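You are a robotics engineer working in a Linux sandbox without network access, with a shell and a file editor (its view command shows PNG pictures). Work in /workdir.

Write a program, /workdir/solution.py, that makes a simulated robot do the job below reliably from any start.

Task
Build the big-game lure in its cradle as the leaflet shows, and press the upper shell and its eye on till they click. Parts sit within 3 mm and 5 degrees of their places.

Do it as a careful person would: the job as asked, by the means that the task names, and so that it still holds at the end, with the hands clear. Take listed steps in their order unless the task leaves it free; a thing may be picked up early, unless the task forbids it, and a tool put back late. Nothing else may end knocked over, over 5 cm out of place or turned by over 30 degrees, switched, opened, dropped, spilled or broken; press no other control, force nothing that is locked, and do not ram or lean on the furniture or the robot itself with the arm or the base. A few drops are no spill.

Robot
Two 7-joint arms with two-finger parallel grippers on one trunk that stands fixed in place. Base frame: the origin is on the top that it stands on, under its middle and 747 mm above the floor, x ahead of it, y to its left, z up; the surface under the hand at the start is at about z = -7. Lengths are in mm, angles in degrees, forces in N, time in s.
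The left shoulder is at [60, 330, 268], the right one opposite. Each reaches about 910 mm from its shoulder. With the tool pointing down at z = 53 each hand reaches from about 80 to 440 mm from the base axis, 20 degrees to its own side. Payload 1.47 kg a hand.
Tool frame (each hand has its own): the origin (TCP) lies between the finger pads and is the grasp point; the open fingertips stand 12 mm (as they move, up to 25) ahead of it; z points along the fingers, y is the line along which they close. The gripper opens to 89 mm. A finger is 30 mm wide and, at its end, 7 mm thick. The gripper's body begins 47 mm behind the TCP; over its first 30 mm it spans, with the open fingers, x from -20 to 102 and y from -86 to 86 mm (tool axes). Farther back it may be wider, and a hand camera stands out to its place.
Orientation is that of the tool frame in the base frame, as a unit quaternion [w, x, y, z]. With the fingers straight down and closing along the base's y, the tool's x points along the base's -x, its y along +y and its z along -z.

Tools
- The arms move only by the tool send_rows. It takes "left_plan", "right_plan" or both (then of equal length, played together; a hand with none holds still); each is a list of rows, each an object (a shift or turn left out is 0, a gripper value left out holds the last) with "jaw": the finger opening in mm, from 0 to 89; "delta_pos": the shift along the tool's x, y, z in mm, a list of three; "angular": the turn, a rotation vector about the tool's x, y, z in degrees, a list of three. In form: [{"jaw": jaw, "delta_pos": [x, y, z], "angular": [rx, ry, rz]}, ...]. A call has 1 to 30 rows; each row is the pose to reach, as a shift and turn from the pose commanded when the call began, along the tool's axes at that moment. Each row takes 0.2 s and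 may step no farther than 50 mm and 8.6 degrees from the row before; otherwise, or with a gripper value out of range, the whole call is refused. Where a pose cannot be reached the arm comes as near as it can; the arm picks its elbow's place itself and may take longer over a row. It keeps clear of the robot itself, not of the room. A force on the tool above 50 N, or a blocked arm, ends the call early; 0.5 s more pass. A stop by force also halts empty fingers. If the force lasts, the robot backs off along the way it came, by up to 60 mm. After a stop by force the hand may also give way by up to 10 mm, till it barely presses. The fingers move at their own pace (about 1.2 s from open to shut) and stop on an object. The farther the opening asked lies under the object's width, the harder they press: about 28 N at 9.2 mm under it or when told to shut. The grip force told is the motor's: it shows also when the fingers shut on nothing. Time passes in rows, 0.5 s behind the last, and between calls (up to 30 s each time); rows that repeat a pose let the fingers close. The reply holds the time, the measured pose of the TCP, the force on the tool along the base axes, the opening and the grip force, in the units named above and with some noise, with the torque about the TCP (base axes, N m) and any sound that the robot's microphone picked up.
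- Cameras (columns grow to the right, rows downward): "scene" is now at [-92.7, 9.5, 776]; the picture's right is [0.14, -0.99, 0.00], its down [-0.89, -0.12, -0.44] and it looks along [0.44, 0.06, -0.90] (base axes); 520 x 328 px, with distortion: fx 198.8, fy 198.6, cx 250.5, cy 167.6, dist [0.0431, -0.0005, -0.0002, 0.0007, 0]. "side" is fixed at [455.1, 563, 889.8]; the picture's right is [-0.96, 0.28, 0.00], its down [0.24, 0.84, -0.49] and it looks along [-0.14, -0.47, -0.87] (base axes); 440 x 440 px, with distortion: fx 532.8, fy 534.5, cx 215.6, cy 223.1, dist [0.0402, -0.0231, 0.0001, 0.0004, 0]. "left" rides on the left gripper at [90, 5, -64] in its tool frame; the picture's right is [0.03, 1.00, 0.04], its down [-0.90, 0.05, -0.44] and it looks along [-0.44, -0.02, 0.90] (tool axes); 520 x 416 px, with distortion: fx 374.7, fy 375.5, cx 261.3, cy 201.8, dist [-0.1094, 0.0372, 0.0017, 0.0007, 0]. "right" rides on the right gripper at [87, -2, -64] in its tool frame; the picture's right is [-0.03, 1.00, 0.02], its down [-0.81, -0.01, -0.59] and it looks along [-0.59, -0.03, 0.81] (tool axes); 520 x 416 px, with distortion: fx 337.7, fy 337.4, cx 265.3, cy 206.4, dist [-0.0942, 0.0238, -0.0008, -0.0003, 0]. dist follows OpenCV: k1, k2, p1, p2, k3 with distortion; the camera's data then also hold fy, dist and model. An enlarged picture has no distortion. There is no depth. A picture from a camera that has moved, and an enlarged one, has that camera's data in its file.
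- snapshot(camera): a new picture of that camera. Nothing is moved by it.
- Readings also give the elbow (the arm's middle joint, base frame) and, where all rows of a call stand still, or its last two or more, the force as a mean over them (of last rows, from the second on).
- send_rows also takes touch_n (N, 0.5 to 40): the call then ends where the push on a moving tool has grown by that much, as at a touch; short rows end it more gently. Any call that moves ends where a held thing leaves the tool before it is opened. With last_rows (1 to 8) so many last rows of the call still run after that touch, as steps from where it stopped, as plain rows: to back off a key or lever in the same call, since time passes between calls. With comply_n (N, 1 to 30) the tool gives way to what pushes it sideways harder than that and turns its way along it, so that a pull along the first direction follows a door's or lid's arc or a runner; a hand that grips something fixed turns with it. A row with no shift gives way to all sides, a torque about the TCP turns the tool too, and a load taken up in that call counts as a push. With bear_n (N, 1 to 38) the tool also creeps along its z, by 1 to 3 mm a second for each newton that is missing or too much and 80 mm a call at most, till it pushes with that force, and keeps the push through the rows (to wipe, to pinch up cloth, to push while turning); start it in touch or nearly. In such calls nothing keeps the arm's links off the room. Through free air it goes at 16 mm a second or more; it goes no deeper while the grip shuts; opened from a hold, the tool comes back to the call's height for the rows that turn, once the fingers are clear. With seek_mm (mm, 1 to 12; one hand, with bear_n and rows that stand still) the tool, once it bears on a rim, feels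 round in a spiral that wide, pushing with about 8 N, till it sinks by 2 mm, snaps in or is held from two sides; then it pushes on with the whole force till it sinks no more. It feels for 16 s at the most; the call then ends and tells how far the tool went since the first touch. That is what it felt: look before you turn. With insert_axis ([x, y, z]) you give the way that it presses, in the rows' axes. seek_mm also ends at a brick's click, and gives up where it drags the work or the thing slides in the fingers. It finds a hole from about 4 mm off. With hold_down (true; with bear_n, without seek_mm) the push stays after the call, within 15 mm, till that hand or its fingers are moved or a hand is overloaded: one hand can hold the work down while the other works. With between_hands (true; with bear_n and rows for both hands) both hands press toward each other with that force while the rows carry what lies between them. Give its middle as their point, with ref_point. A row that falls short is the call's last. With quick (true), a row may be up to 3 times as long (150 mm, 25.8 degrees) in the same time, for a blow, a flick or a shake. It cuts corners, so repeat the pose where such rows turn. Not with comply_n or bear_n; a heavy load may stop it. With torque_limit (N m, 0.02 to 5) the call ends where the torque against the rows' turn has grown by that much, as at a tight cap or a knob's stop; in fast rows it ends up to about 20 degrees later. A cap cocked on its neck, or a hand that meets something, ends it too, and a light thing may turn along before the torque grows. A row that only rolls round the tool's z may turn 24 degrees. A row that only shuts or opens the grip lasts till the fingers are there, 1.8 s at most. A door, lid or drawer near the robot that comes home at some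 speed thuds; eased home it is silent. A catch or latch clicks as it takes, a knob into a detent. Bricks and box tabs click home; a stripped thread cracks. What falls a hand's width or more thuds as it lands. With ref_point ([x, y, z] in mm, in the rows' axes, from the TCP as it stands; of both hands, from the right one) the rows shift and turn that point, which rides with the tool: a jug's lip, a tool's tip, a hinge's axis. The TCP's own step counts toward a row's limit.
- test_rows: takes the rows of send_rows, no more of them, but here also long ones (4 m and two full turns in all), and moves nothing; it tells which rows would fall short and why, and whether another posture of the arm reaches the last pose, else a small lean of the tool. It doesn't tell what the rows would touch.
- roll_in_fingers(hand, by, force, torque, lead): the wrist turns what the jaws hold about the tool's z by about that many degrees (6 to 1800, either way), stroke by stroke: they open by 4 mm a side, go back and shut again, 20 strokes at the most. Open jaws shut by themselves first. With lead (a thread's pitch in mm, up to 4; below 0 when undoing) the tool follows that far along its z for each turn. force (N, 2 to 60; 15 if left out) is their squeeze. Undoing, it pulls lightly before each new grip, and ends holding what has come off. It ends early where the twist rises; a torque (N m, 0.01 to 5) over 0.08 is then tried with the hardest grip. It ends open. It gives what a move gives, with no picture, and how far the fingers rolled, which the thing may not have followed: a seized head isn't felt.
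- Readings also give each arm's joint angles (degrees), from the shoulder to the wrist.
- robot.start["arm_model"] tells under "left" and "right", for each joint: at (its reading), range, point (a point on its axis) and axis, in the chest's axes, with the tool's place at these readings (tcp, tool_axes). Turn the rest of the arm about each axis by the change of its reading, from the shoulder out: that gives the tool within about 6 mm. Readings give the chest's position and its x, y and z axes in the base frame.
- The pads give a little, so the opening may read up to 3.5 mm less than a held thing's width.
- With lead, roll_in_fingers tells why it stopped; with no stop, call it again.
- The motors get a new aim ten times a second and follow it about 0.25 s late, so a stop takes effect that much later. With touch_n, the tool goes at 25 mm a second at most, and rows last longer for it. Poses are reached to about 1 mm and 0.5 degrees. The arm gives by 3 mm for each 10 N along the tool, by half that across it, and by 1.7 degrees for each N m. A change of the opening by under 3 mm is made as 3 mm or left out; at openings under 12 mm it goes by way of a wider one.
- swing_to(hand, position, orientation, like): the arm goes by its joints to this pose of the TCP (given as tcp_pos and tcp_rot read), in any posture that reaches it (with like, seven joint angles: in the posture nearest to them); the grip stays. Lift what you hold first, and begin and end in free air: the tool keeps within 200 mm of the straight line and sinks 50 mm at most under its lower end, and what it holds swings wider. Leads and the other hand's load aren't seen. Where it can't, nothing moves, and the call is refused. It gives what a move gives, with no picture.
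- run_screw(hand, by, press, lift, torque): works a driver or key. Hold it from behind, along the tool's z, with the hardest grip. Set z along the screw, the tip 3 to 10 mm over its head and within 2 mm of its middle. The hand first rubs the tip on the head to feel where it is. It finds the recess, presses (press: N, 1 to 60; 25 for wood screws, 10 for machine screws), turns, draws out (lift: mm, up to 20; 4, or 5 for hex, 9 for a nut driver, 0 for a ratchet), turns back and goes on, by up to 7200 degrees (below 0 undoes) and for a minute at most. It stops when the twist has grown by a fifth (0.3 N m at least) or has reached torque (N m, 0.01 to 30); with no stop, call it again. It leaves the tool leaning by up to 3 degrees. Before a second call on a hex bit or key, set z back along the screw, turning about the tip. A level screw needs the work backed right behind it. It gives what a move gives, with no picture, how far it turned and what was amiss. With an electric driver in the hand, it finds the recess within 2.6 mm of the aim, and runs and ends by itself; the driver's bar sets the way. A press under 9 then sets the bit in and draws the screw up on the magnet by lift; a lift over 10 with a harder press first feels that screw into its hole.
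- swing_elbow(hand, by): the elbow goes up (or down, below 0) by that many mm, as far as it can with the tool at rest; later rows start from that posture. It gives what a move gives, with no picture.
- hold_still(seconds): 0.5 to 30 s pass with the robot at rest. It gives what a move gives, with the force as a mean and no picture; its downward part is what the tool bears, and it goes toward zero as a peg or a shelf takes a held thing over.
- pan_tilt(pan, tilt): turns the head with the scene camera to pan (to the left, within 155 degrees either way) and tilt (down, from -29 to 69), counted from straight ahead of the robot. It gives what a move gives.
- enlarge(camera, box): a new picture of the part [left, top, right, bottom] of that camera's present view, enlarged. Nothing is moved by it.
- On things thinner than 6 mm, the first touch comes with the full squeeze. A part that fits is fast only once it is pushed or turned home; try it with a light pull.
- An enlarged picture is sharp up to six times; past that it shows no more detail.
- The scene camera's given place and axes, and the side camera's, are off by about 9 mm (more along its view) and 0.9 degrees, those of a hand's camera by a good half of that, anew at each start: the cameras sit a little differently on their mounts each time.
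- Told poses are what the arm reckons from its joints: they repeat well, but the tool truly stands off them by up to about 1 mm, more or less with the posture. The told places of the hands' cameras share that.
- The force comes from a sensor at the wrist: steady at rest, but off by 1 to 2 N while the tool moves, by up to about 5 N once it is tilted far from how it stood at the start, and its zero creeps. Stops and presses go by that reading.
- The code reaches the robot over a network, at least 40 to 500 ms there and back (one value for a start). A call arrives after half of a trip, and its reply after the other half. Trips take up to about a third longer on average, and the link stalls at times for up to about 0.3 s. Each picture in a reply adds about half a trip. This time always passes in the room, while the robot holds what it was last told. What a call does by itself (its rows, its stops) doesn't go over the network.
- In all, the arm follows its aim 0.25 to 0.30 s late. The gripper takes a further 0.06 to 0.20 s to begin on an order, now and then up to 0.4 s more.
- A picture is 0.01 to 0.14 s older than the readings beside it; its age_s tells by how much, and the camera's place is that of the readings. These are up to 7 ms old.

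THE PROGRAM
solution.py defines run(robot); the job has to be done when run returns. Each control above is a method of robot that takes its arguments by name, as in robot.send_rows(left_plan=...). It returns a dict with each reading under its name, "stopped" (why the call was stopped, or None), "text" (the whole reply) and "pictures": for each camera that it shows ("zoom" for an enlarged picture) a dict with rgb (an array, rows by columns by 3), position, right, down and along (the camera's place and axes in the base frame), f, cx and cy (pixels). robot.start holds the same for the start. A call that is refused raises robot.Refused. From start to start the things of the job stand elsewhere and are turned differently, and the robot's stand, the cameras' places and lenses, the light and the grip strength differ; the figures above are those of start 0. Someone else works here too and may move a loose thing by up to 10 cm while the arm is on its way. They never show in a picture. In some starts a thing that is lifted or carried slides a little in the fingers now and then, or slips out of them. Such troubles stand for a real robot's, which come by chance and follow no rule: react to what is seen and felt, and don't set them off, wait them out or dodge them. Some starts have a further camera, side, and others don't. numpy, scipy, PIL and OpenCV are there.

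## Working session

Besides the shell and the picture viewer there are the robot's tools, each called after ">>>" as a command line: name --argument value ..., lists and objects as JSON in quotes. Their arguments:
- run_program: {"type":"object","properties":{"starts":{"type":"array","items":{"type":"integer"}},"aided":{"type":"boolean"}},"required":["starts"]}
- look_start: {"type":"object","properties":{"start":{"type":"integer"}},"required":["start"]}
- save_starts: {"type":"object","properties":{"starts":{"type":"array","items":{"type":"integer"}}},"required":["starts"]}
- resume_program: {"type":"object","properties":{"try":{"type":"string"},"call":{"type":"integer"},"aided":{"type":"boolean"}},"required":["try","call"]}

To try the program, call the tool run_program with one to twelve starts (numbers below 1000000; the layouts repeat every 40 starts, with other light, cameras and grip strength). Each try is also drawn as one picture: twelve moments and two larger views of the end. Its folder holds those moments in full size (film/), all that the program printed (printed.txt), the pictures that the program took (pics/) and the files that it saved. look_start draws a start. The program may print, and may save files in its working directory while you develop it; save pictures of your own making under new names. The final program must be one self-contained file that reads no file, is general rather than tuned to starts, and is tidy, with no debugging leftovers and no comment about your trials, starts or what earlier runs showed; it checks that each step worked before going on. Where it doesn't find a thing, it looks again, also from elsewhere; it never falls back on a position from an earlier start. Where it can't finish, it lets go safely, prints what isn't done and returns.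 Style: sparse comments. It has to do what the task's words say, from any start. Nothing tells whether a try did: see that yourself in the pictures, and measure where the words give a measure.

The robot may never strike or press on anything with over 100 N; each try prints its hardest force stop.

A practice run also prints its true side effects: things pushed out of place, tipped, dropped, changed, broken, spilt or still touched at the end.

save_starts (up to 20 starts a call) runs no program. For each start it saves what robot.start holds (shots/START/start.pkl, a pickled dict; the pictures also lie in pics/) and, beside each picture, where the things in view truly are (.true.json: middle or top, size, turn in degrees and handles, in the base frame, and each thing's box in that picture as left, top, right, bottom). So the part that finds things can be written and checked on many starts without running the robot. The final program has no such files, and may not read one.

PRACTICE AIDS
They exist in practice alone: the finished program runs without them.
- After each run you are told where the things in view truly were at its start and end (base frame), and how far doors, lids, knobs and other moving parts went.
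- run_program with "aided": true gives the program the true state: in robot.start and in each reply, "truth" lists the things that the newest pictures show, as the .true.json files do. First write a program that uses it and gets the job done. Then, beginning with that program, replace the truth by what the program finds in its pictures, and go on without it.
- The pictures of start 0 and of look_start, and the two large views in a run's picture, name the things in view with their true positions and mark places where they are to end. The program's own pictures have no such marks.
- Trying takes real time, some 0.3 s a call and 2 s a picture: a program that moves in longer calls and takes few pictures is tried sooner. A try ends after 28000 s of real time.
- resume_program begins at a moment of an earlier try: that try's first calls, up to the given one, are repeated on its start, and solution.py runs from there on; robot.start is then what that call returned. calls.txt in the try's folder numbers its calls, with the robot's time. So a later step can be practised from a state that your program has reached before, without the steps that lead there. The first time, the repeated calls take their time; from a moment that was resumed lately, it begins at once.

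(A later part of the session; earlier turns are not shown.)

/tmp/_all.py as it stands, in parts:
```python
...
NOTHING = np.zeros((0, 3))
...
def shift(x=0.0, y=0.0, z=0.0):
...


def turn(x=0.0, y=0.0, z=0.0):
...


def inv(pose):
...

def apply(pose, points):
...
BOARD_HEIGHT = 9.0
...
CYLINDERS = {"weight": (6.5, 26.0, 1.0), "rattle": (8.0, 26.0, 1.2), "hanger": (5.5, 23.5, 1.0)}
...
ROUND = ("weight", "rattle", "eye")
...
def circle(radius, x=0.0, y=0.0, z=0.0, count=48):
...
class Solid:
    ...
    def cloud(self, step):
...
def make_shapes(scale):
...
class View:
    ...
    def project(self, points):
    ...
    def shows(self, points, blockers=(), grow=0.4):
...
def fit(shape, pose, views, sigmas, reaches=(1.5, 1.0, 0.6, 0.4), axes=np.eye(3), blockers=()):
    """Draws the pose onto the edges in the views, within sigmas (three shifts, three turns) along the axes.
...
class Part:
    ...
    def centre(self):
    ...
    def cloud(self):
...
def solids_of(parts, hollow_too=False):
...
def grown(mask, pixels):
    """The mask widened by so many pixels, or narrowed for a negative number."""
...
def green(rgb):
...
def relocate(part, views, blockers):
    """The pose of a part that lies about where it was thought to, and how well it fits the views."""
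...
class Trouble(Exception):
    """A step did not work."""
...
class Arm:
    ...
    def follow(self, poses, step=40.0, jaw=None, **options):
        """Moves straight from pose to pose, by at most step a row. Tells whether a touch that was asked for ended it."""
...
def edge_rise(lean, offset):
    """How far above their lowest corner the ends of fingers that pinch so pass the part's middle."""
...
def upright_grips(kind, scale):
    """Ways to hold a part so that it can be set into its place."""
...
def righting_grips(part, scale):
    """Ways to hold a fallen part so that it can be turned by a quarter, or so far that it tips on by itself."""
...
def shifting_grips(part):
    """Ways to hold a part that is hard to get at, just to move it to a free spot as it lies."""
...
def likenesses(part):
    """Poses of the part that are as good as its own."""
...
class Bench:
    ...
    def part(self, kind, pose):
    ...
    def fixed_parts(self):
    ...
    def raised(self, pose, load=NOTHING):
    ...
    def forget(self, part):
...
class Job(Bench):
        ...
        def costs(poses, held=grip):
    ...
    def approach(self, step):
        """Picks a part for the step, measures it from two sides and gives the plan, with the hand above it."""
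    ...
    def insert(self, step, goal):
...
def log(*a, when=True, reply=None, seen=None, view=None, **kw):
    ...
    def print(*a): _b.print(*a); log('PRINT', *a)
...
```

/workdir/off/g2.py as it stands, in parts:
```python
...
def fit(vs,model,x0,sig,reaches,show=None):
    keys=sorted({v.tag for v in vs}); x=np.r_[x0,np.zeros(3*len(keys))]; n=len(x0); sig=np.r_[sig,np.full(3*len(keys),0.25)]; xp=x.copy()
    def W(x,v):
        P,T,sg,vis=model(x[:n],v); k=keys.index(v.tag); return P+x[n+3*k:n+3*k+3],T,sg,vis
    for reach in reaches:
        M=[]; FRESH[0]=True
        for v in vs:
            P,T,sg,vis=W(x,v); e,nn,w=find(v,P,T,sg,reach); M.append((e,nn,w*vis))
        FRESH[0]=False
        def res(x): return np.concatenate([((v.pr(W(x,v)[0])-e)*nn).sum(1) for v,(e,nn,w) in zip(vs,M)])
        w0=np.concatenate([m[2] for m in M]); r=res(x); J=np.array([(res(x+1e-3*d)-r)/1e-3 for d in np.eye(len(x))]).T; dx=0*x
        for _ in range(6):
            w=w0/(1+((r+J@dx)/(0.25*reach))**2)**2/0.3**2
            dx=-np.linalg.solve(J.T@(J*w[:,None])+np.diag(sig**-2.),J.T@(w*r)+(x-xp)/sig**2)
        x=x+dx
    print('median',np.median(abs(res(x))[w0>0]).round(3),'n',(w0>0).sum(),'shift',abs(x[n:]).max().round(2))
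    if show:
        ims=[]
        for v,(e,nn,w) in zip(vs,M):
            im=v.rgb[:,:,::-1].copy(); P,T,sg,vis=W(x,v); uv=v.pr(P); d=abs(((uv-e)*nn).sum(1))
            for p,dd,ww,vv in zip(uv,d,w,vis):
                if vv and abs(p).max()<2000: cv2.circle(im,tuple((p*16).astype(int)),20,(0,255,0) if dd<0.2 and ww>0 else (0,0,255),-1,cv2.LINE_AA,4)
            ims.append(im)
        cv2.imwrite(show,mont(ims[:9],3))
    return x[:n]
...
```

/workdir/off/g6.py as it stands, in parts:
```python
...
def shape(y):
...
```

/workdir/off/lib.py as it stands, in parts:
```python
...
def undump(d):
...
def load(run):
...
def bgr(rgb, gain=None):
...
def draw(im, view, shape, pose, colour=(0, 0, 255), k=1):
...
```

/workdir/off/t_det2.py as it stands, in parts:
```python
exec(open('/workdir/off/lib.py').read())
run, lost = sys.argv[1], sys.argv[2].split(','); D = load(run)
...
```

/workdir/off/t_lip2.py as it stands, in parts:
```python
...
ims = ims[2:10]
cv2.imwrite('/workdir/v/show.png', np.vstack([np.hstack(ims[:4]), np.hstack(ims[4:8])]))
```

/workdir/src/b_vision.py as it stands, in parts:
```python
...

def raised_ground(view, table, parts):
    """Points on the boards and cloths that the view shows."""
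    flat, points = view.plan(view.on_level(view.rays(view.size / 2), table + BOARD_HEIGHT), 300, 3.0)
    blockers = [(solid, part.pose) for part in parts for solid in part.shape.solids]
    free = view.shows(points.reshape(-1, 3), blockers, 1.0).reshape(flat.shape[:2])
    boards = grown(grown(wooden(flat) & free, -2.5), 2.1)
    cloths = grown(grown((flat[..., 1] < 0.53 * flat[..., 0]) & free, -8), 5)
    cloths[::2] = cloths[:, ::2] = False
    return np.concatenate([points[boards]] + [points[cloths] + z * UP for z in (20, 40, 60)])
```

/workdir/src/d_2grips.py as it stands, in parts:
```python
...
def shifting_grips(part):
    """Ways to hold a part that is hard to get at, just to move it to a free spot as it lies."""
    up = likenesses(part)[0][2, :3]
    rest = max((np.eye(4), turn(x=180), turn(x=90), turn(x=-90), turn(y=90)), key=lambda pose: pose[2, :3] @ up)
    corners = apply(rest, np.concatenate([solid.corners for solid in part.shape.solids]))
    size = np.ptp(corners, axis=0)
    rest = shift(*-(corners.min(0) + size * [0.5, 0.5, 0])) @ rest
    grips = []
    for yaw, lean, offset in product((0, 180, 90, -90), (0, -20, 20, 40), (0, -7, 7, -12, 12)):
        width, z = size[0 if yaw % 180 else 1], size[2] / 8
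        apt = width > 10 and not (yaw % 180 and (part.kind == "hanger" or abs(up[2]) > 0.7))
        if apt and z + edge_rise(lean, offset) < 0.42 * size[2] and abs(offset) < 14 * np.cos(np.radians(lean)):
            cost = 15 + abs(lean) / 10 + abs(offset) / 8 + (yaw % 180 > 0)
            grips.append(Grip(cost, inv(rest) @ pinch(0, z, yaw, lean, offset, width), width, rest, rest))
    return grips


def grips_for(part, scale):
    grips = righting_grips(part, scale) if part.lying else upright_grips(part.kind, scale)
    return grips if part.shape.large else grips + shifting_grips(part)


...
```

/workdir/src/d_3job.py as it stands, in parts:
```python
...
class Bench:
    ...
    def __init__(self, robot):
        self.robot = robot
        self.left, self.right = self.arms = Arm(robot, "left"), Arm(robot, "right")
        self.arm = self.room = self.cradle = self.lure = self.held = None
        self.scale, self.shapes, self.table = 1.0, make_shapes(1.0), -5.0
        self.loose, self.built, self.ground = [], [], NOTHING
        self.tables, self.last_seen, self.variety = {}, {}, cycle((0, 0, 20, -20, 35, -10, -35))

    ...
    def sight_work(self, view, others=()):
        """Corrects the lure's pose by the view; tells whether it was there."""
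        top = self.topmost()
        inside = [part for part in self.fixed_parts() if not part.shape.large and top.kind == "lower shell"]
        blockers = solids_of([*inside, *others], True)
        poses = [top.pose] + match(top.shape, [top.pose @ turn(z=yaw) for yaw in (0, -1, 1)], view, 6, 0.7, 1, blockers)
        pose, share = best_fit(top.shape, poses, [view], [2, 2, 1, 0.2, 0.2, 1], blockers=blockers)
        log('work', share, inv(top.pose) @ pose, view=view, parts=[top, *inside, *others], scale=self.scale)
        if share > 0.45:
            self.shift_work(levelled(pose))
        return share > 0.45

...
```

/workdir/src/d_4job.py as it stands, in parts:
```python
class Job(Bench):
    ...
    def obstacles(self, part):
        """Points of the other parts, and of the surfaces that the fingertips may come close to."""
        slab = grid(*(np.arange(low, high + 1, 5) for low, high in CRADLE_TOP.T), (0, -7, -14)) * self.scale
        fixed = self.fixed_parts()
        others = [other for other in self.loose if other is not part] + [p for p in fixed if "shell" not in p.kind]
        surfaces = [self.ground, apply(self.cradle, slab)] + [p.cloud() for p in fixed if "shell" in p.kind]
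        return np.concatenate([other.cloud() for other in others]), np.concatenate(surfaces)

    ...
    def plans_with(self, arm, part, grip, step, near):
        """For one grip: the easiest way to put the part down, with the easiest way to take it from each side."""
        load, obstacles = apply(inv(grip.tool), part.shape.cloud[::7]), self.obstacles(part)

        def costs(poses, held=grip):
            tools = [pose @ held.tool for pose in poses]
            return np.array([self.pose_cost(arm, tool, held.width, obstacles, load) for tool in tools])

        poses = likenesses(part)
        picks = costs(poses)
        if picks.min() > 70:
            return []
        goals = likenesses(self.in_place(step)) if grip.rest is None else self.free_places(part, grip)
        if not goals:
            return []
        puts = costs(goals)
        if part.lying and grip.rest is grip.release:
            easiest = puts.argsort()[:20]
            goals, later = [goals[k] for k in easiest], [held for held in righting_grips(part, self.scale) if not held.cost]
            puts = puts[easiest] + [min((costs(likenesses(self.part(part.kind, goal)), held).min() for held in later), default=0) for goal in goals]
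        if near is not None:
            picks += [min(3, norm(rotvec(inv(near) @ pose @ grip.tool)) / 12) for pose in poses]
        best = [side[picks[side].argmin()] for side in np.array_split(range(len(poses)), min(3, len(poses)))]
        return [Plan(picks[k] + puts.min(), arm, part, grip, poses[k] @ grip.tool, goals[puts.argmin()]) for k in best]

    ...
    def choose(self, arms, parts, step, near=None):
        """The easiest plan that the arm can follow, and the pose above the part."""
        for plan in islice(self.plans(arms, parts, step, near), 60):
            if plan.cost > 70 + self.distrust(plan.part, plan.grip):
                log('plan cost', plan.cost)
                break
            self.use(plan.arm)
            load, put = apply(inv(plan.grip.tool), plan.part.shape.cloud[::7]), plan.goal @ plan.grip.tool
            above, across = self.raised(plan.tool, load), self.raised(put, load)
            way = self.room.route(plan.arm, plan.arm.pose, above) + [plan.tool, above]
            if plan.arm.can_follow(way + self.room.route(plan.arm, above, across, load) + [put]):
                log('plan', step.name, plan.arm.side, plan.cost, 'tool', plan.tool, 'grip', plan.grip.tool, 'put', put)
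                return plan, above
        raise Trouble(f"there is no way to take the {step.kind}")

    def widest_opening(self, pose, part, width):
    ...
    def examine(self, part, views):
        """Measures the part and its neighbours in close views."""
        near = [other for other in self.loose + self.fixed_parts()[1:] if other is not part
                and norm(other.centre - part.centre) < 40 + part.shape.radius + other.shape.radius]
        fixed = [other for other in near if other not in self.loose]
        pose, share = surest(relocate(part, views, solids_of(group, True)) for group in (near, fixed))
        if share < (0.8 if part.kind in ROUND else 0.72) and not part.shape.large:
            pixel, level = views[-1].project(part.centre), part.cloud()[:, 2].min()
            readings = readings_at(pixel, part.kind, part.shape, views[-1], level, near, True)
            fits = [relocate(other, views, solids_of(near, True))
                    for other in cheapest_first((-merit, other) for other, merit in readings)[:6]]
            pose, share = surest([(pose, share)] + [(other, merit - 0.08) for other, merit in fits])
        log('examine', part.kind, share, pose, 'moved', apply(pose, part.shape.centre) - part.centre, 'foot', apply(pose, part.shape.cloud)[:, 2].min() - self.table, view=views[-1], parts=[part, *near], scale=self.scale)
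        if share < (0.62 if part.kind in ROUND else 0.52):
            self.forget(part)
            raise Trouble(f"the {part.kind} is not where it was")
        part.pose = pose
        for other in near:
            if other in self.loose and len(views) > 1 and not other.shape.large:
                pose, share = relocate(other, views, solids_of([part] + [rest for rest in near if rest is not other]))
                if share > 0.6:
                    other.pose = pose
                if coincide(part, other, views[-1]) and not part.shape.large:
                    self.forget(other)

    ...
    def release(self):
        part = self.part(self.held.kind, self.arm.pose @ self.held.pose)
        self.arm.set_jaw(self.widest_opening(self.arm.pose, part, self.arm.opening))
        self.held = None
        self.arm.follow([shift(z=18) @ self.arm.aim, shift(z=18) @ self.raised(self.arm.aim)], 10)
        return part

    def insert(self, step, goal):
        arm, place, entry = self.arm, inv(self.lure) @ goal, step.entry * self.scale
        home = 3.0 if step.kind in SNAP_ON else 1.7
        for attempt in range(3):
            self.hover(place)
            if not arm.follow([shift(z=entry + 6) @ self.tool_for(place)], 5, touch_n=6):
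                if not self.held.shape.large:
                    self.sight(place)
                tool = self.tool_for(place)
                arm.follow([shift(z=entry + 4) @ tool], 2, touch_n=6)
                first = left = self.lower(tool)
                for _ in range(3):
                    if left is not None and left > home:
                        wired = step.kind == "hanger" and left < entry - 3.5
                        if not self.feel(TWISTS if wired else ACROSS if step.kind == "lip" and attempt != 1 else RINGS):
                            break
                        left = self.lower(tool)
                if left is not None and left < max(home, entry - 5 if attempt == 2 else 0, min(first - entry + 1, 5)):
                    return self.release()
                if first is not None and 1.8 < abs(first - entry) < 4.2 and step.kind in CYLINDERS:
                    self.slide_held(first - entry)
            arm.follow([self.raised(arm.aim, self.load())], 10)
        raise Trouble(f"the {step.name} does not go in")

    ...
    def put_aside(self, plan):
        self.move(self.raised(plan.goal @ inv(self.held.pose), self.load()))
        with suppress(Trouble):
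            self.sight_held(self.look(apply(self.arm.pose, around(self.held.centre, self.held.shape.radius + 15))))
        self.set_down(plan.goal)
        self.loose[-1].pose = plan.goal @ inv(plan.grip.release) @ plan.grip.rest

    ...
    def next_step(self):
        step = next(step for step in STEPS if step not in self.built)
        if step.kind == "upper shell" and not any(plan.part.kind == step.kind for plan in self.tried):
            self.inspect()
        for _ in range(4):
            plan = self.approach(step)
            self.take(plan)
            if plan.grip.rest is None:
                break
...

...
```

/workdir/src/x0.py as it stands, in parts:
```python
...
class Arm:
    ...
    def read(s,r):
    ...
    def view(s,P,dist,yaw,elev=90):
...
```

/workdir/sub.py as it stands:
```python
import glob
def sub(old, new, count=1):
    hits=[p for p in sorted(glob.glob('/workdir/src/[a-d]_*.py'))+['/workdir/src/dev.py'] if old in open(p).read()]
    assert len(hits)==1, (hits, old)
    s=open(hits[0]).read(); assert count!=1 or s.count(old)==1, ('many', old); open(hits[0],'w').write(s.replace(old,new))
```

```bash
cd /workdir && for s in 18 30 36; do echo == $s; python3 off/story.py 020_start$s | awk '/DROP lip/{f=1} /plan upper/{f=0} f' | grep -E "examine|gripped|PRINT|lowered|lost|held" | awk '/examine/{e=$0; next} {if (e) print e; e=""; print}' | cut -c1-100; done; grep -E "loose|TEST|plan cost" runs/020_start10/log.txt | awk '$1>344 && $1<373' | cut -c1-330 | grep -o "^[0-9]* plan cost.*\|'lipL[^)]*\|^[0-9]* TEST" | sort | uniq -c
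```

```text
== 18
348 PRINT DROP lip f0.0.
401 examine v24 lip 0.73 [367 -312 -3|72 -15 -140] foot -0.07
413 gripped 31.90 31.85 from 47.85 off [0.59 0.25 -0.50
420 held lip 0.85 [-0.31 0.14 -0.33] [-0.17 -0.07 -0.06] y 0.14
426 lowered True 0.01
436 examine v26 lip 0.80 [259 -2 12|89 2 -139] foot 17.14
448 gripped 50.40 52.88 from 68.88 off [2.03 0.49 -1.83
453 held lip 0.73 [-0.03 -0.9 -0.33] [-0.09 -0.04 0.08] y -0.86
460 lowered True 0.15
470 examine v28 lip 0.70 [236 -38 24|0 -6 -169] foot 19.37
478 gripped 2.90 2.63 from 18.63 off [-0.07 -0.33 0.29
484 PRINT DROP lip f1.0.
529 examine v32 lip 0.81 [360 93 14|-90 3 -120] foot 18.56
545 gripped 31.90 31.85 from 37.85 off [0.50 0.13 -1.33
549 held lip 0.75 [-0.37 0.11 -0.28] [ 0.12 -0.42 0.03] y 0.11
556 lowered True 0.53
566 examine v34 lip 0.77 [261 -11 12|-90 2 -149] foot 17.51
579 gripped 50.70 52.88 from 68.88 off [1.74 -0.37 -1.24
585 held lip 0.69 [-0.03 -0.92 -0.12] [ 0.02 -0.08 -0.02] y -0.87
592 lowered True 0.02
602 examine v36 lip 0.72 [236 -38 24|0 -6 -169] foot 19.68
610 gripped 2.90 2.63 from 18.63 off [-0.13 -0.14 0.50
618 held lip 0.66 [ 0.35 -0.05 0.29] [ 0.02 -0.03 -0.14] y -0.05
622 held lip 0.64 [-0.7 0.12 -0.59] [ 0.02 0.05 -0.12] y 0.07
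627 lowered True 1.17
== 30
348 PRINT DROP lip f0.1.
403 examine v23 lip 0.87 [385 -277 8|-90 2 -179] foot 8.72
415 gripped 0.00 51.43 from 67.43 off [-0.01 -0.37 -1.20
417 PRINT the fingers missed the lip.
450 examine v26 lip 0.82 [380 -280 7|-90 2 -173] foot 7.87
464 gripped 2.10 51.43 from 67.43 off [1.26 0.63 -2.39
466 PRINT the fingers missed the lip.
501 examine v29 lip 0.79 [377 -273 6|-90 1 -172] foot 7.51
515 REPLY {'stopped': 'stopped in row 1 (right hand): the held thing l
515 PRINT the part slipped out of the fingers.
517 PRINT SKIP lip
== 36
366 PRINT DROP lip f0.1.
403 examine v21 lip 0.82 [367 -193 15|-4 9 65] foot -1.38
412 gripped 3.10 2.80 from 18.80 off [0.10 0.28 -0.13
419 PRINT DROP lip f0.5.
483 examine v25 lip 0.66 [268 -272 7|-82 -11 -124] foot 10.30
498 gripped 53.00 56.30 from 72.30 off [0.37 -0.63 -0.83
505 held lip 0.73 [ 0.84 -1.03 0.93] [-0.32 0.4 0.29] y -0.99
514 lowered True 0.34
525 examine v27 lip 0.74 [170 -1 27|0 -6 139] foot 20.47
534 gripped 3.10 2.80 from 18.80 off [0.11 -0.23 0.29
543 held lip 0.67 [-0.08 -0.17 -0.08] [-0.03 0.13 -0.13] y -0.17
548 held lip 0.77 [-0.13 0.09 -0.11] [-0.1 -0.04 -0. ] y -0.08
553 lowered True 0.41
```

```bash
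cd /workdir && cat > off/multi.py <<'E'
exec(open('/workdir/off/lib.py').read())
ims = []; W = int(sys.argv[1]); cur = None
for a in sys.argv[2:]:
    if '_' in a: D = load(a + '/../' + a) if False else pickle.load(open(f'/workdir/runs/{a}/dump.pkl', 'rb')); cur = a.split('start')[1]; continue
    raw = a.endswith('r'); i = int(a.rstrip('r')); d = D[i]; v = undump(d); k = W / v.size[0]; im = cv2.resize(bgr(v.rgb), None, fx=k, fy=k, interpolation=cv2.INTER_AREA)
    if 'parts' in d and not raw:
        sh = make_shapes(d['scale']); kind, pose = d['parts'][0]; draw(im, v, sh[kind], pose, (255, 0, 0), k)
    H = int(W * 0.8); im = np.pad(im, ((0, max(0, H - im.shape[0])), (0, 2), (0, 0)))[:H, :W]; im = np.ascontiguousarray(im)
    cv2.putText(im, f"{cur}: {i} {d['tag']}", (4, 16), 0, 0.55, (0, 255, 255), 1); ims.append(im)
n = min(1600 // W, len(ims))
while len(ims) % n: ims.append(0 * ims[0])
cv2.imwrite('/workdir/v/show.png', np.vstack([np.hstack(ims[i:i + n]) for i in range(0, len(ims), n)]))
E
python3 off/multi.py 400 020_start14 28r 30r 34r 35 020_start30 23r 26r 020_start8 33r 020_start10 20r
```

```text
(no output)
```

View /workdir/v/show.png

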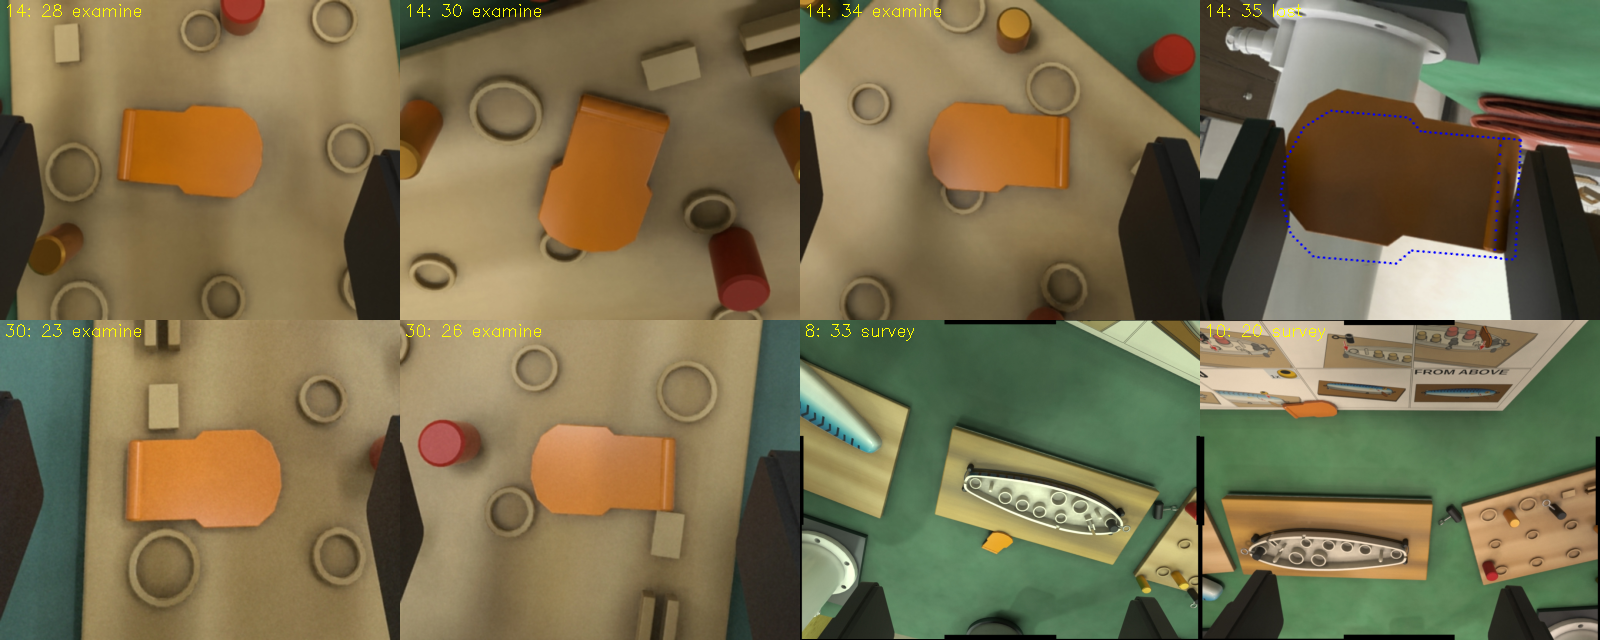

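```bash
cd /workdir && for s in 18 21; do echo == $s; python3 off/story.py 020_start$s | awk '/DROP eye/{f=1} f' | grep -E "examine|gripped|PRINT|lowered|lost|plan eye" | awk '/examine/{e=$0; next} /plan eye/{p=$0; sub(/.* grip/,"   " $4 " " $5 " grip",p); next} /gripped/{print e; print p, "w", $3; next} {print}' | cut -c1-110; done; python3 off/t_det2.py 020_start21 lip | cut -c1-200 | sed -n '4,9p'
```

```text
== 18
719 PRINT DROP eye f0.2.
748 examine v52 eye 0.75 [212 -241 7|180 0 -6] foot 8.83
   right 27.22 grip [-3 0 -23|0 -20 -0] put [269 7 40|180 20 41] w 13.70
775 lowered True -0.03
789 examine v54 eye 0.65 [272 10 17|178 -4 40] foot 18.62
   right 26.38 grip [7 0 -19|0 0 0] put [259 70 69|180 0 71] w 13.70
813 lowered True 0.37
833 examine v56 eye 0.76 [256 64 49|-180 -0 83] foot 51.33
   left 18.08 grip [-13 0 -21|0 -8 180] put [283 59 63|180 -81 101] w 13.70
857 lowered True -0.17
869 examine v58 eye 0.93 [278 79 49|-37 90 64] foot 50.95
   left 13.75 grip [-22 0 14|180 -90 0] put [258 69 71|-180 -50 -109] w 13.70
892 lowered True -0.44
895 PRINT the eye does not stay upright.
902 examine v60 eye 0.98 [257 64 43|0 0 -109] foot 51.74
   left 3.62 grip [0 0 25|180 0 0] put [315 117 68|180 0 -40] w 13.70
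916 PRINT DROP eye f0.6.
938 examine v63 eye 0.95 [376 -104 -8|-0 -1 8] foot 0.25
   right 2.10 grip [0 0 25|180 0 0] put [315 117 68|180 0 60] w 13.70
956 PRINT DROP eye f0.4.
984 examine v67 eye 0.93 [228 -150 1|1 0 -4] foot 9.54
   right 2.16 grip [0 0 25|180 0 0] put [315 117 68|180 0 60] w 13.10
993 PRINT the right arm did not arrive (stopped in row 1 (right hand): the force on the tool passed its limit 
1001 PRINT the eye is not where it was.
1026 examine v72 eye 0.93 [228 -149 1|-0 -0 -1] foot 9.32
   right 3.88 grip [4 0 28|180 10 0] put [315 121 71|180 10 90] w 13.10
1045 lowered True 5.48
1065 PRINT the part slipped out of the fingers.
1067 PRINT SKIP eye
1071 PRINT The lure is built.
== 21
845 PRINT DROP eye f0.0.
880 examine v44 eye 0.71 [268 -334 8|-178 -4 -14] foot 8.77
   right 28.42 grip [-3 0 -23|-0 20 180] put [325 82 40|180 -20 -2] w 14.00
913 lowered True 0.06
929 examine v46 eye 0.78 [321 83 17|180 -0 161] foot 19.00
   left 11.29 grip [-13 0 -20|0 -8 180] put [306 -24 34|180 -74 58] w 13.60
957 lowered True -0.70
960 PRINT the left arm did not arrive (out of reach).
982 examine v49 eye 0.80 [316 -8 18|102 26 154] foot 19.58
   left 24.76 grip [-20 -0 -8|-0 90 0] put [219 25 70|180 0 -62] w 13.60
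1002 lowered True 0.39
1013 examine v51 eye 0.74 [214 31 50|3 87 122] foot 51.66
   left 23.68 grip [-20 -0 4|-0 90 0] put [213 35 70|180 0 -62] w 13.60
1032 lowered True 0.04
1046 examine v53 eye 0.73 [213 30 50|118 90 -126] foot 52.10
   left 27.94 grip [-24 -0 2|0 70 0] put [214 34 74|180 20 -62] w 13.60
1066 lowered True 0.13
1080 examine v55 eye 0.75 [215 32 50|-7 87 112] foot 51.55
   left 30.83 grip [-20 -0 4|-0 90 0] put [213 35 70|180 0 -62] w 13.60
1100 lowered True -0.00
1104 PRINT the eye does not stay upright.
1115 examine v57 eye 0.73 [215 31 50|-21 90 95] foot 51.93
   left 34.97 grip [-24 -0 2|0 70 0] put [214 34 74|180 20 -62] w 14.00
1136 lowered True 0.12
1150 examine v59 eye 0.74 [221 35 50|-2 87 117] foot 51.53
   left 30.79 grip [-20 -0 4|-0 90 0] put [213 35 70|180 0 -62] w 13.60
1171 lowered True 0.17
1192 examine v61 eye 0.73 [216 31 50|-167 90 -51] foot 51.93
   left 41.99 grip [-24 -0 2|0 70 0] put [214 34 74|180 20 -62] w 13.60
1213 lowered True 0.11
1235 examine v63 eye 0.72 [216 32 49|-11 87 109] foot 51.19
   left 45.17 grip [-20 -0 4|-0 90 0] put [213 35 70|180 0 -62] w 13.60
1257 lowered True -0.35
1260 PRINT the eye does not stay upright.
1261 PRINT SKIP eye
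1264 PRINT The lure is built.
10 11 lip(377,-291,7)t0p0:0.80 han(234,-368,3)t89p-0:0.71 han(278,-164,7)t90p-1:0.64 wei(412,-293,0)t0:0.67 lip(322,-33,7)t37p13:0.62 | rej 31s
19 8 han(232,-367,2)t90p1:0.66 han(279,-166,7)t89p2:0.70 | rej 28s
20 8 han(231,-366,2)t90p0:0.69 | rej 22s
21 7 wei(412,-294,1)t0:0.69 wei(343,-292,4)t0:0.71 han(282,-168,9)t90p-0:0.65 | rej lip(125,-259,4)t90p-2:0.52 lip(124,-258,4)t90p-2:0.51 lip(125,-259,4)t90p-2:0.52 lip(126,-259,6)t90p0:0.52 36s
22 7 han(280,-165,8)t90p0:0.65 wei(330,-27,8)t90:0.68 | rej 36s
23 7 han(280,-165,8)t89p1:0.66 | rej lip(124,-256,2)t89p-2:0.52 lip(125,-256,3)t89p-2:0.53 lip(126,-256,3)t89p-2:0.51 lip(125,-256,3)t89p-2:0.52 34s
```

```bash
cd /workdir && python3 off/multi.py 400 020_start21 21r 49 53 53r 020_start18 67r 72r 73 74; python3 off/story.py 020_start18 984 1070 | cut -c1-150; python3 - <<'E'
import pickle
for run,t0,t1 in (('020_start18',990,994),('020_start21',955,961),('020_start8',895,901)):
    for c in pickle.load(open(f'/workdir/runs/{run}/calls.pkl','rb'))[2]:
        if c['name']=='send_rows' and t0<=c['after']['t']<=t1:
            s='left' if 'left_plan' in c['args'] else 'right'; a=c['after']; print(run[4:],a['t'],len(c['args'][s+'_plan']),c['args'][s+'_plan'][-1]['delta_pos'],a[s+'_tcp_pos'],a[s+'_ft_force'],a[s+'_joint angles'],str(a['stopped'])[:30])
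E
```

```text
984 examine v67 eye 0.93 [228 -150 1|1 0 -4] foot 9.54
984 plan eye right 2.16 tool [228 -150 26|-179 -0 26] grip [0 0 25|180 0 0] put [315 117 68|180 0 60]
992 gripped 13.10 13.73 from 29.73 off [0.18 0.12 -3.03
993 REPLY {'stopped': 'stopped in row 1 (right hand): the force on the
993 PRINT the right arm did not arrive (stopped in row 1 (right hand): the force on the tool passed its limit at 50 N (the readings are from after the
995 REPLY {'stopped': 'stopped in row 3 (right hand): the held thing l
  (T/no x1)
996 plan eye right 21.55 tool [327 -355 31|180 -0 161] grip [-22 0 14|180 -90 0] put [282 78 72|180 -50 131]
1001 examine v68 eye 0.46 [340 -359 9|91 0 -113] foot 10.94
1001 PRINT the eye is not where it was.
1007 survey v69
1007 plan eye right 3.55 tool [232 -154 29|180 -10 140] grip [-4 0 28|180 -10 0] put [313 121 71|180 -10 -70]
1016 examine v70 eye 0.95 [228 -150 0|-0 -1 -9] foot 8.67
1021 examine v71 eye 0.85 [228 -149 1|-0 -0 -9] foot 9.39
1021 plan eye right 6.60 tool [232 -147 29|180 10 31] grip [4 0 28|180 10 0] put [315 121 71|180 10 90]
1026 examine v72 eye 0.93 [228 -149 1|-0 -0 -1] foot 9.32
1026 plan eye right 3.88 tool [231 -147 28|180 10 28] grip [4 0 28|180 10 0] put [315 121 71|180 10 90]
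1034 gripped 13.10 13.73 from 29.73 off [-0.20 0.10 -0.20
1040 held eye 0.82 [-0.25 0.08 -0.24] [ 0.04 0.72 -0.04] y 0.08
1042 held eye 0.86 [0. 0.07 0.02] [-0.32 -0.46 0.13] y 0.15
1045 lowered True 5.48
1065 REPLY {'stopped': 'stopped in row 1 (right hand): the held thing 
1065 PRINT the part slipped out of the fingers.
1067 PRINT SKIP eye
start18 990.9 15 [-0.113, 0.132, 40.067] [228.1, -149.9, 29.0] [-0.3, -0.8, 2.4] [45.7, -16.1, 1.5, 174.2, 2.8, 21.5, 18.3] stopped in row 15 (right hand)
start18 992.3 1 [0.0, 0.0, 0.0] [228.1, -149.9, 29.4] [-0.2, -0.8, 2.8] [45.7, -16.3, 1.5, 174.2, 2.8, 21.7, 18.3] None
start18 993.0 8 [-0.165, -0.827, -63.488] [228.6, -149.4, 32.1] [-0.5, -0.6, 3.9] [45.7, -17.0, 1.5, 174.1, 2.8, 22.5, 18.3] stopped in row 1 (right hand):
start18 993.8 1 [0.0, 0.0, 0.0] [228.6, -149.4, 32.0] [-0.6, -0.4, 3.9] [45.7, -17.0, 1.5, 174.1, 2.8, 22.5, 18.3] None
start21 956.6 9 [-10.914, 0.022, 3.009] [305.6, -23.6, 33.2] [0.1, 0.1, 1.1] [36.5, 82.0, 66.8, 85.5, -86.1, 142.2, 173.5] stopped in row 8 (left hand): 
start21 957.9 1 [0.0, 0.0, 0.0] [305.6, -23.6, 33.2] [0.2, -0.3, 0.2] [36.5, 82.1, 66.8, 85.5, -86.1, 142.2, 173.5] None
start21 960.3 11 [89.349, -0.18, -24.636] [306.2, -23.3, 108.5] [0.2, 0.0, 0.1] [34.2, 74.5, 71.1, 88.8, -81.5, 146.5, 171.7] None
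start8 896.5 9 [-11.477, 0.001, 1.68] [286.8, 57.3, 67.0] [4.2, 1.4, -1.2] [110.8, 46.6, -23.7, 111.3, -52.0, 81.5, 150.0] stopped in row 7 (right hand):
start8 897.8 1 [-0.0, 0.0, 0.0] [286.8, 57.3, 66.9] [4.4, 1.2, -2.4] [110.8, 46.6, -23.7, 111.3, -52.0, 81.5, 150.0] None
start8 899.8 9 [69.975, 0.059, -10.115] [286.4, 57.9, 121.7] [4.5, 1.3, -2.5] [112.3, 38.4, -25.2, 114.3, -54.0, 85.0, 146.4] None
start8 900.9 2 [-0.0, 0.0, -0.0] [286.4, 58.0, 121.5] [4.5, 1.2, -2.4] [112.3, 38.5, -25.2, 114.2, -54.0, 85.0, 146.4] None
```

View /workdir/v/show.png

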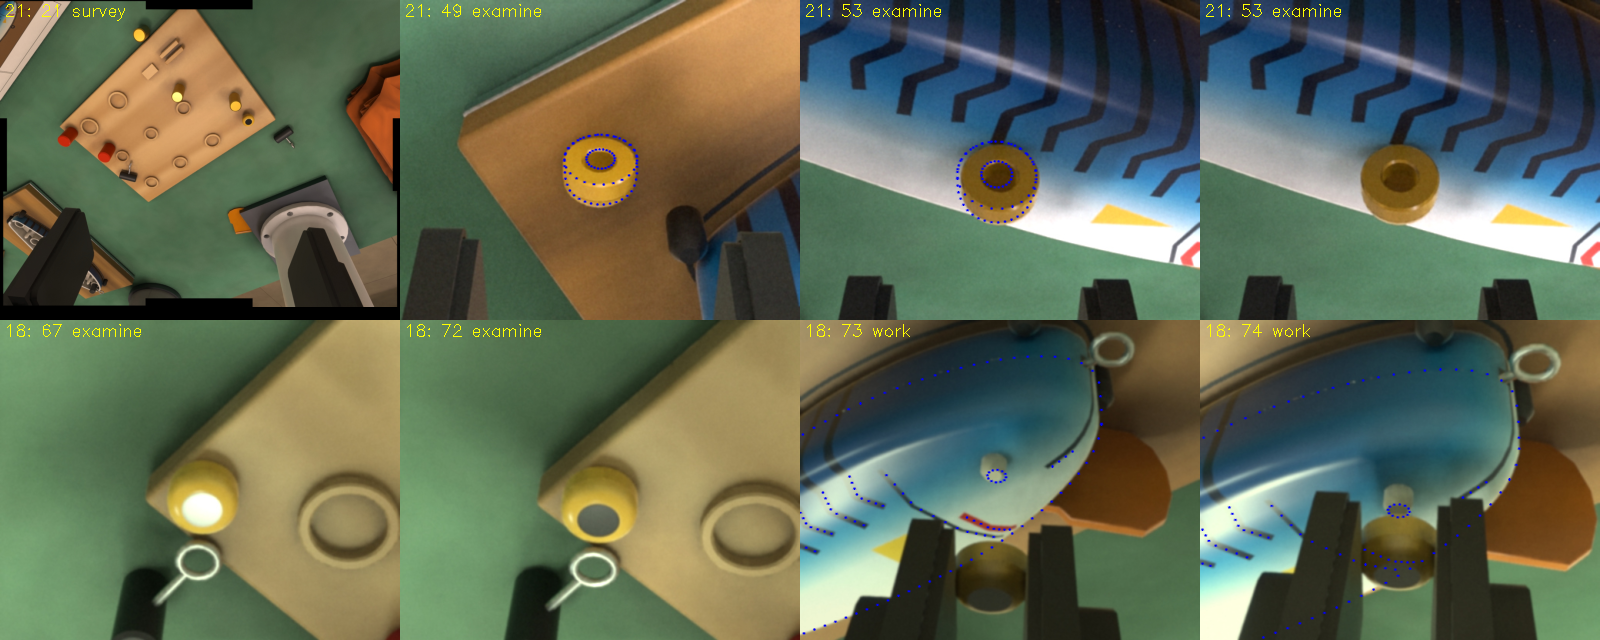

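```bash
cd /workdir && grep -E " work |CHECK|calibrated|bear" runs/020_start18/log.txt | cut -c1-150; for s in 14 36 10; do grep -E " work |CHECK" runs/020_start$s/log.txt | tail -4| cut -c1-100; done
```

```text
62 calibrated [0.95 1.73 11.32|0.3 -0.1 0.3] [257.06 63.88 10.35|0.0 0.0 40.8] 0.95 0.40
135 calibrated [2.05 -2.34 14.59|0.3 -0.0 0.2] [256.71 63.47 9.98|0.0 0.0 40.6] 0.95 0.32
178   view 6 work 0.93 [-0.05 0.35 0.07|-0.0 0.0 -0.0]
195   view 7 CHECK lower shell 0.92 1.00 [1.14 0.51 0.27]
312   view 15 work 0.88 [0.40 0.23 -0.07|0.0 0.0 -0.0]
315   view 16 work 0.62 [-0.34 0.25 -0.46|0.0 0.0 -0.0]
325   view 17 work 0.82 [0.44 0.15 0.25|-0.0 -0.0 -0.1]
325   view 18 CHECK hanger at 91 mm 0.83 0.71 [0.44 0.47 0.67]
618   view 37 work 0.94 [0.42 0.67 -0.07|-0.0 -0.1 -0.3]
622   view 38 work 0.90 [0.03 -0.06 -0.09|-0.1 -0.1 0.0]
630   view 39 work 0.85 [-0.02 0.26 0.27|-0.0 -0.1 -0.1]
630   view 40 CHECK lip 0.71 1.00 [0.03 0.2  0.3 ]
638   view 41 work 0.92 [-0.64 -0.21 0.30|0.1 -0.0 -0.1]
638   view 42 CHECK hanger at 91 mm 0.66 0.64 [0.38 0.51 0.24]
638   view 43 CHECK lip 0.78 1.00 [0.01 0.09 0.12]
662   view 46 work 0.90 [0.59 -0.24 -0.23|-0.1 -0.0 -0.1]
678   view 47 CHECK upper shell 0.88 1.00 [0.73 0.09 1.71]
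688 bear 1.28 [-9.8  9.3 38.7] True
1040   view 73 work 0.70 [-0.25 -0.31 -0.21|-0.0 -0.2 0.6]
1042   view 74 work 0.60 [-0.27 -0.07 -0.43|-0.0 -0.1 -0.2]
1135   view 88 work 0.75 [1.28 -0.32 0.19|-0.0 -0.0 -0.0]
1138   view 89 work 0.63 [-0.10 0.12 -0.34|0.0 -0.1 -0.1]
1145   view 90 work 0.71 [0.00 0.14 0.10|0.0 0.0 -0.1]
1145   view 91 CHECK eye 0.94 1.00 [0.14 0.14 1.09]
985   view 63 work 0.63 [0.14 -0.61 0.04|-0.1 -0.1 -0.3]
988   view 64 work 0.52 [0.04 -0.19 -0.15|-0.1 -0.1 -0.1]
996   view 65 work 0.69 [0.59 -0.47 0.26|-0.0 -0.1 -0.1]
996   view 66 CHECK eye 0.95 1.00 [0.11 0.09 1.1 ]
888   view 57 work 0.65 [-0.30 -0.99 -0.13|0.0 -0.0 0.3]
890   view 58 work 0.49 [0.14 -1.01 -0.05|0.0 -0.0 0.6]
897   view 59 work 0.70 [0.77 0.92 0.35|-0.0 -0.0 -0.4]
897   view 60 CHECK eye 0.93 1.00 [0.07 0.08 1.18]
```

```bash
cd /workdir && python3 off/show.py 020_start18 73 74; cp v/show.png v/a.png; python3 off/show.py 020_start10 57 58; python3 -c "
import cv2,numpy as np
cv2.imwrite('v/show.png',np.vstack([cv2.imread('v/a.png'),cv2.imread('v/show.png')]))"
```

```text
(no output)
```

View /workdir/v/show.png

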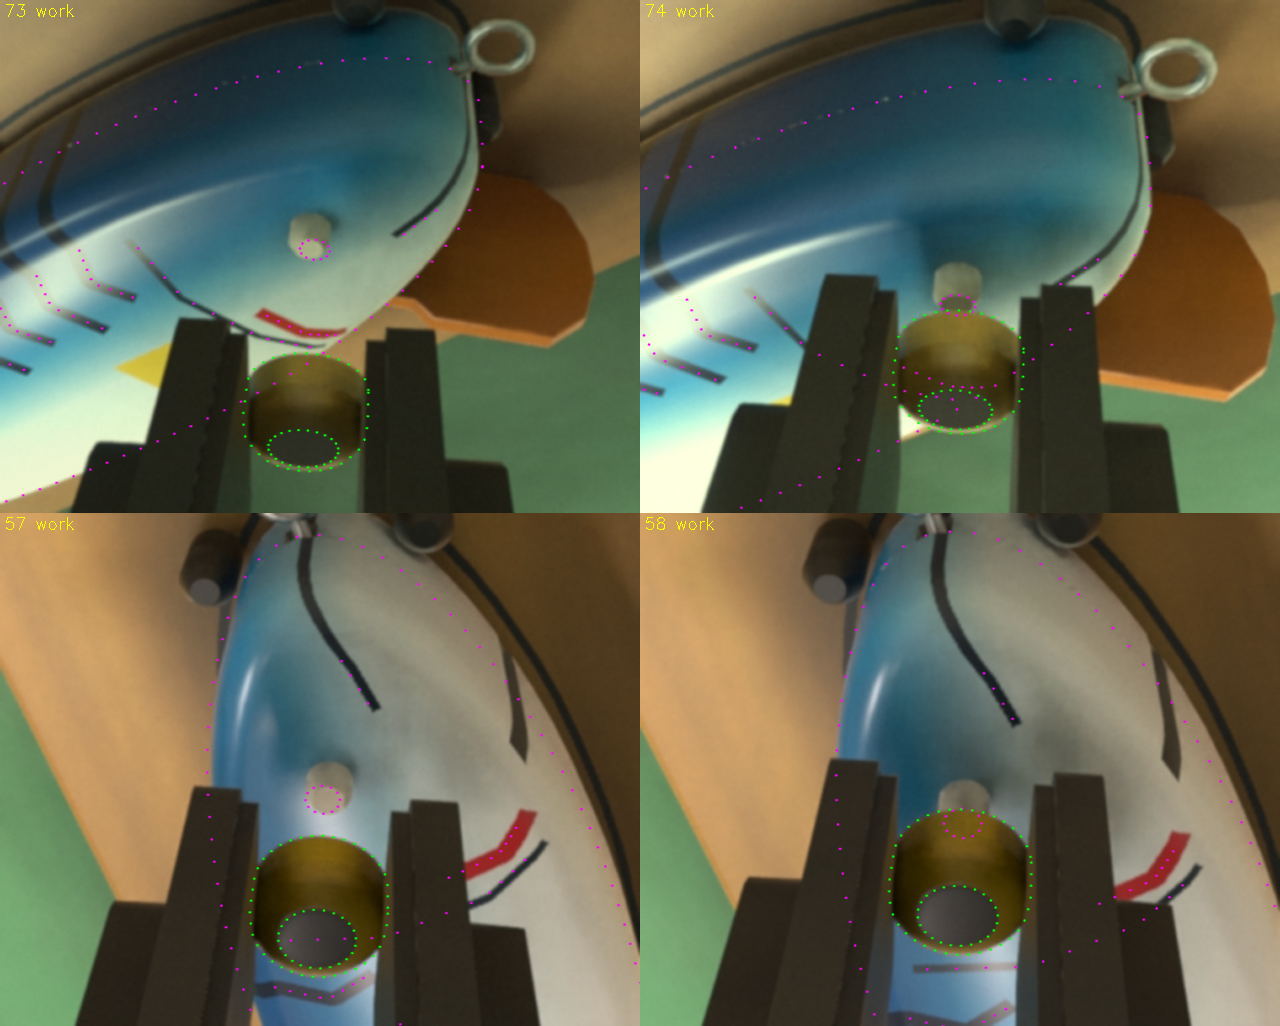

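```bash
cd /workdir && cat > /tmp/e.py <<'E'
import sys; sys.path.insert(0,'/workdir')
from sub import sub
sub('''        inside = [part for part in self.fixed_parts() if not part.shape.large and top.kind == "lower shell"]
''', '''        inside = [part for part in self.fixed_parts()[1:] if part.kind != top.kind]
''')
sub('''                if first is not None and 1.8 < abs(first - entry) < 4.2 and step.kind in CYLINDERS:
''', '''                if first is not None and 1.5 < abs(first - entry + 0.3) < 4.2 and step.kind in (*CYLINDERS, "eye"):
''')
sub('''        self.arm.follow([shift(z=18) @ self.arm.aim, shift(z=18) @ self.raised(self.arm.aim)], 10)
        return part
''', '''        with suppress(Trouble):
            self.arm.follow([shift(z=18) @ self.arm.aim, shift(z=18) @ self.raised(self.arm.aim)], 10)
        return part
''')
sub('''        for _ in range(4):
            plan = self.approach(step)''', '''        for _ in range(6):
            plan = self.approach(step)''')
sub('''            easiest = puts.argsort()[:20]
            goals, later = [goals[k] for k in easiest], [held for held in righting_grips(part, self.scale) if not held.cost]
            puts = puts[easiest] + [min((costs(likenesses(self.part(part.kind, goal)), held).min() for held in later), default=0) for goal in goals]
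''', '''            easiest, later = puts.argsort()[:30], righting_grips(part, self.scale)[:3]
            goals = [goals[k] for k in easiest]
            puts = puts[easiest] + [min(20, *(costs(likenesses(self.part(part.kind, goal)), held).min() for held in later))
                                    for goal in goals]
''')
sub('''        raise Trouble(f"there is no way to take the {step.kind}")
''', '''        for part in parts:
            self.forget(part)
        raise Trouble(f"there is no way to take the {step.kind}")
''')
sub('''    rest = max((np.eye(4), turn(x=180), turn(x=90), turn(x=-90), turn(y=90)), key=lambda pose: pose[2, :3] @ up)
''', '''    rest = max([turn(x=90 * k) for k in range(4)] + [turn(y=90), turn(y=-90)], key=lambda pose: pose[2, :3] @ up)
''')
sub('''        width, z = size[0 if yaw % 180 else 1], size[2] / 8
        apt = width > 10 and not (yaw % 180 and (part.kind == "hanger" or abs(up[2]) > 0.7))
        if apt and z + edge_rise(lean, offset) < 0.42 * size[2] and abs(offset) < 14 * np.cos(np.radians(lean)):
''', '''        width, z = size[0 if yaw % 180 else 1], max(size[2] / 8, size[2] - 23)
        apt = width > 10 and not (yaw % 180 and (part.kind == "hanger" or part.kind in ROUND and abs(up[2]) > 0.7))
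        if apt and edge_rise(lean, offset) < min(0.3 * size[2], 8) and abs(offset) < 14 * np.cos(np.radians(lean)):
''')
sub('''    grips = righting_grips(part, scale) if part.lying else upright_grips(part.kind, scale)
    return grips if part.shape.large else grips + shifting_grips(part)
''', '''    if part.shape.large:
        return upright_grips(part.kind, scale)
    on_edge = part.kind == "lip" and abs(part.pose[2, 1]) < 0.75
    return ((upright_grips(part.kind, scale) if on_edge or not part.lying else righting_grips(part, scale))
            + shifting_grips(part))
''')
sub('''def raised_ground(view, table, parts):''', '''def bumps_around(part, view, level):
    """Points on the rings and blocks that the board has near the part."""
    flat, points = view.plan(np.array([*part.centre[:2], level + 2]), part.shape.radius + 22, 0.7)
    free = view.shows(points.reshape(-1, 3), solids_of([part]), 1.5).reshape(flat.shape[:2])
    slope = np.hypot(*np.gradient(np.log(flat.clip(0).sum(2) + 30)))
    return points[(slope > 0.07) & grown(free & ~green(flat), -3)]


def raised_ground(view, table, parts):''')
sub("        self.loose, self.built, self.ground = [], [], NOTHING\n", "        self.loose, self.built, self.ground, self.bumps = [], [], NOTHING, NOTHING\n")
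sub("surfaces = [self.ground, apply(", "surfaces = [self.ground, self.bumps, apply(")
sub('''        part.pose = pose
        for other in near:
''', '''        part.pose = pose
        board = self.table + BOARD_HEIGHT
        on_board = not part.shape.large and abs(part.cloud()[:, 2].min() - board) < 4.5
        self.bumps = np.concatenate([bumps_around(part, view, board) for view in views]) if on_board else NOTHING
        for other in near:
''')
E
python3 /tmp/e.py
cat > /tmp/t.py <<'E'
exec(open('/workdir/off/lib.py').read())
ims=[]
for run,i,lev in (('020_start14',28,2),('020_start14',31,2),('020_start30',23,5),('020_start30',26,5),('020_start18',67,1),('020_start18',52,1),('020_start36',25,3),('020_start8',50,2)):
    D=load(run); d=D[i]; v=undump(d); S=make_shapes(d['scale']); k,p=d['parts'][0]; part=Part(k,S[k],p); part.pose=relocate(part,[v],())[0]
    table=[e['table'] for e in D[:i] if e['tag']=='survey' and e['side']=='right'][-1]
    pts=bumps_around(part,v,table+9); kk=400/v.size[0]; im=cv2.resize(bgr(v.rgb),(400,320),interpolation=cv2.INTER_AREA)
    for q in v.project(pts)*[kk,320/v.size[1]]: cv2.circle(im,tuple(q.astype(int)),1,(255,0,0),-1)
    ims.append(im)
cv2.imwrite('/workdir/v/show.png',np.vstack([np.hstack(ims[:4]),np.hstack(ims[4:])]))
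for run,ii in (('020_start10',(57,58,59)),('020_start36',(63,64)),('020_start18',(73,74))):
    D=load(run)
    for i in ii:
        d=D[i]; v=undump(d); S=make_shapes(d['scale']); parts=[Part(k,S[k],p) for k,p in d['parts']]; top=parts[0]; o=[]
        for extra in ([],[Part('lower shell',S['lower shell'],top.pose)]):
            pose,share=fit(top.shape,top.pose,[v],[2,2,1,.2,.2,1],blockers=solids_of(parts[1:]+extra,True)); o+=['%.2f'%share,apply(inv(top.pose)@pose,[80,3,17])-[80,3,17]]
        print(run,i,*o)
E
python3 /tmp/t.py
```

```text
020_start10 57 0.66 [-0.26 -0.63  0.01] 0.76 [-0.59 -0.59 -0.37]
020_start10 58 0.49 [ 0.02 -0.14 -0.09] 0.73 [-0.05 -0.06 -0.13]
020_start10 59 0.72 [0.82 0.34 0.46] 0.72 [0.83 0.34 0.47]
020_start36 63 0.64 [ 0.13 -1.07  0.13] 0.90 [ 0.14 -1.06  0.14]
020_start36 64 0.53 [-0.   -0.31 -0.11] 0.79 [ 0.02 -0.29 -0.09]
020_start18 73 0.70 [-0.52  0.36 -0.16] 0.80 [-0.38  0.55 -0.02]
020_start18 74 0.60 [-0.36 -0.4  -0.32] 0.82 [-0.4  -0.46 -0.35]
```

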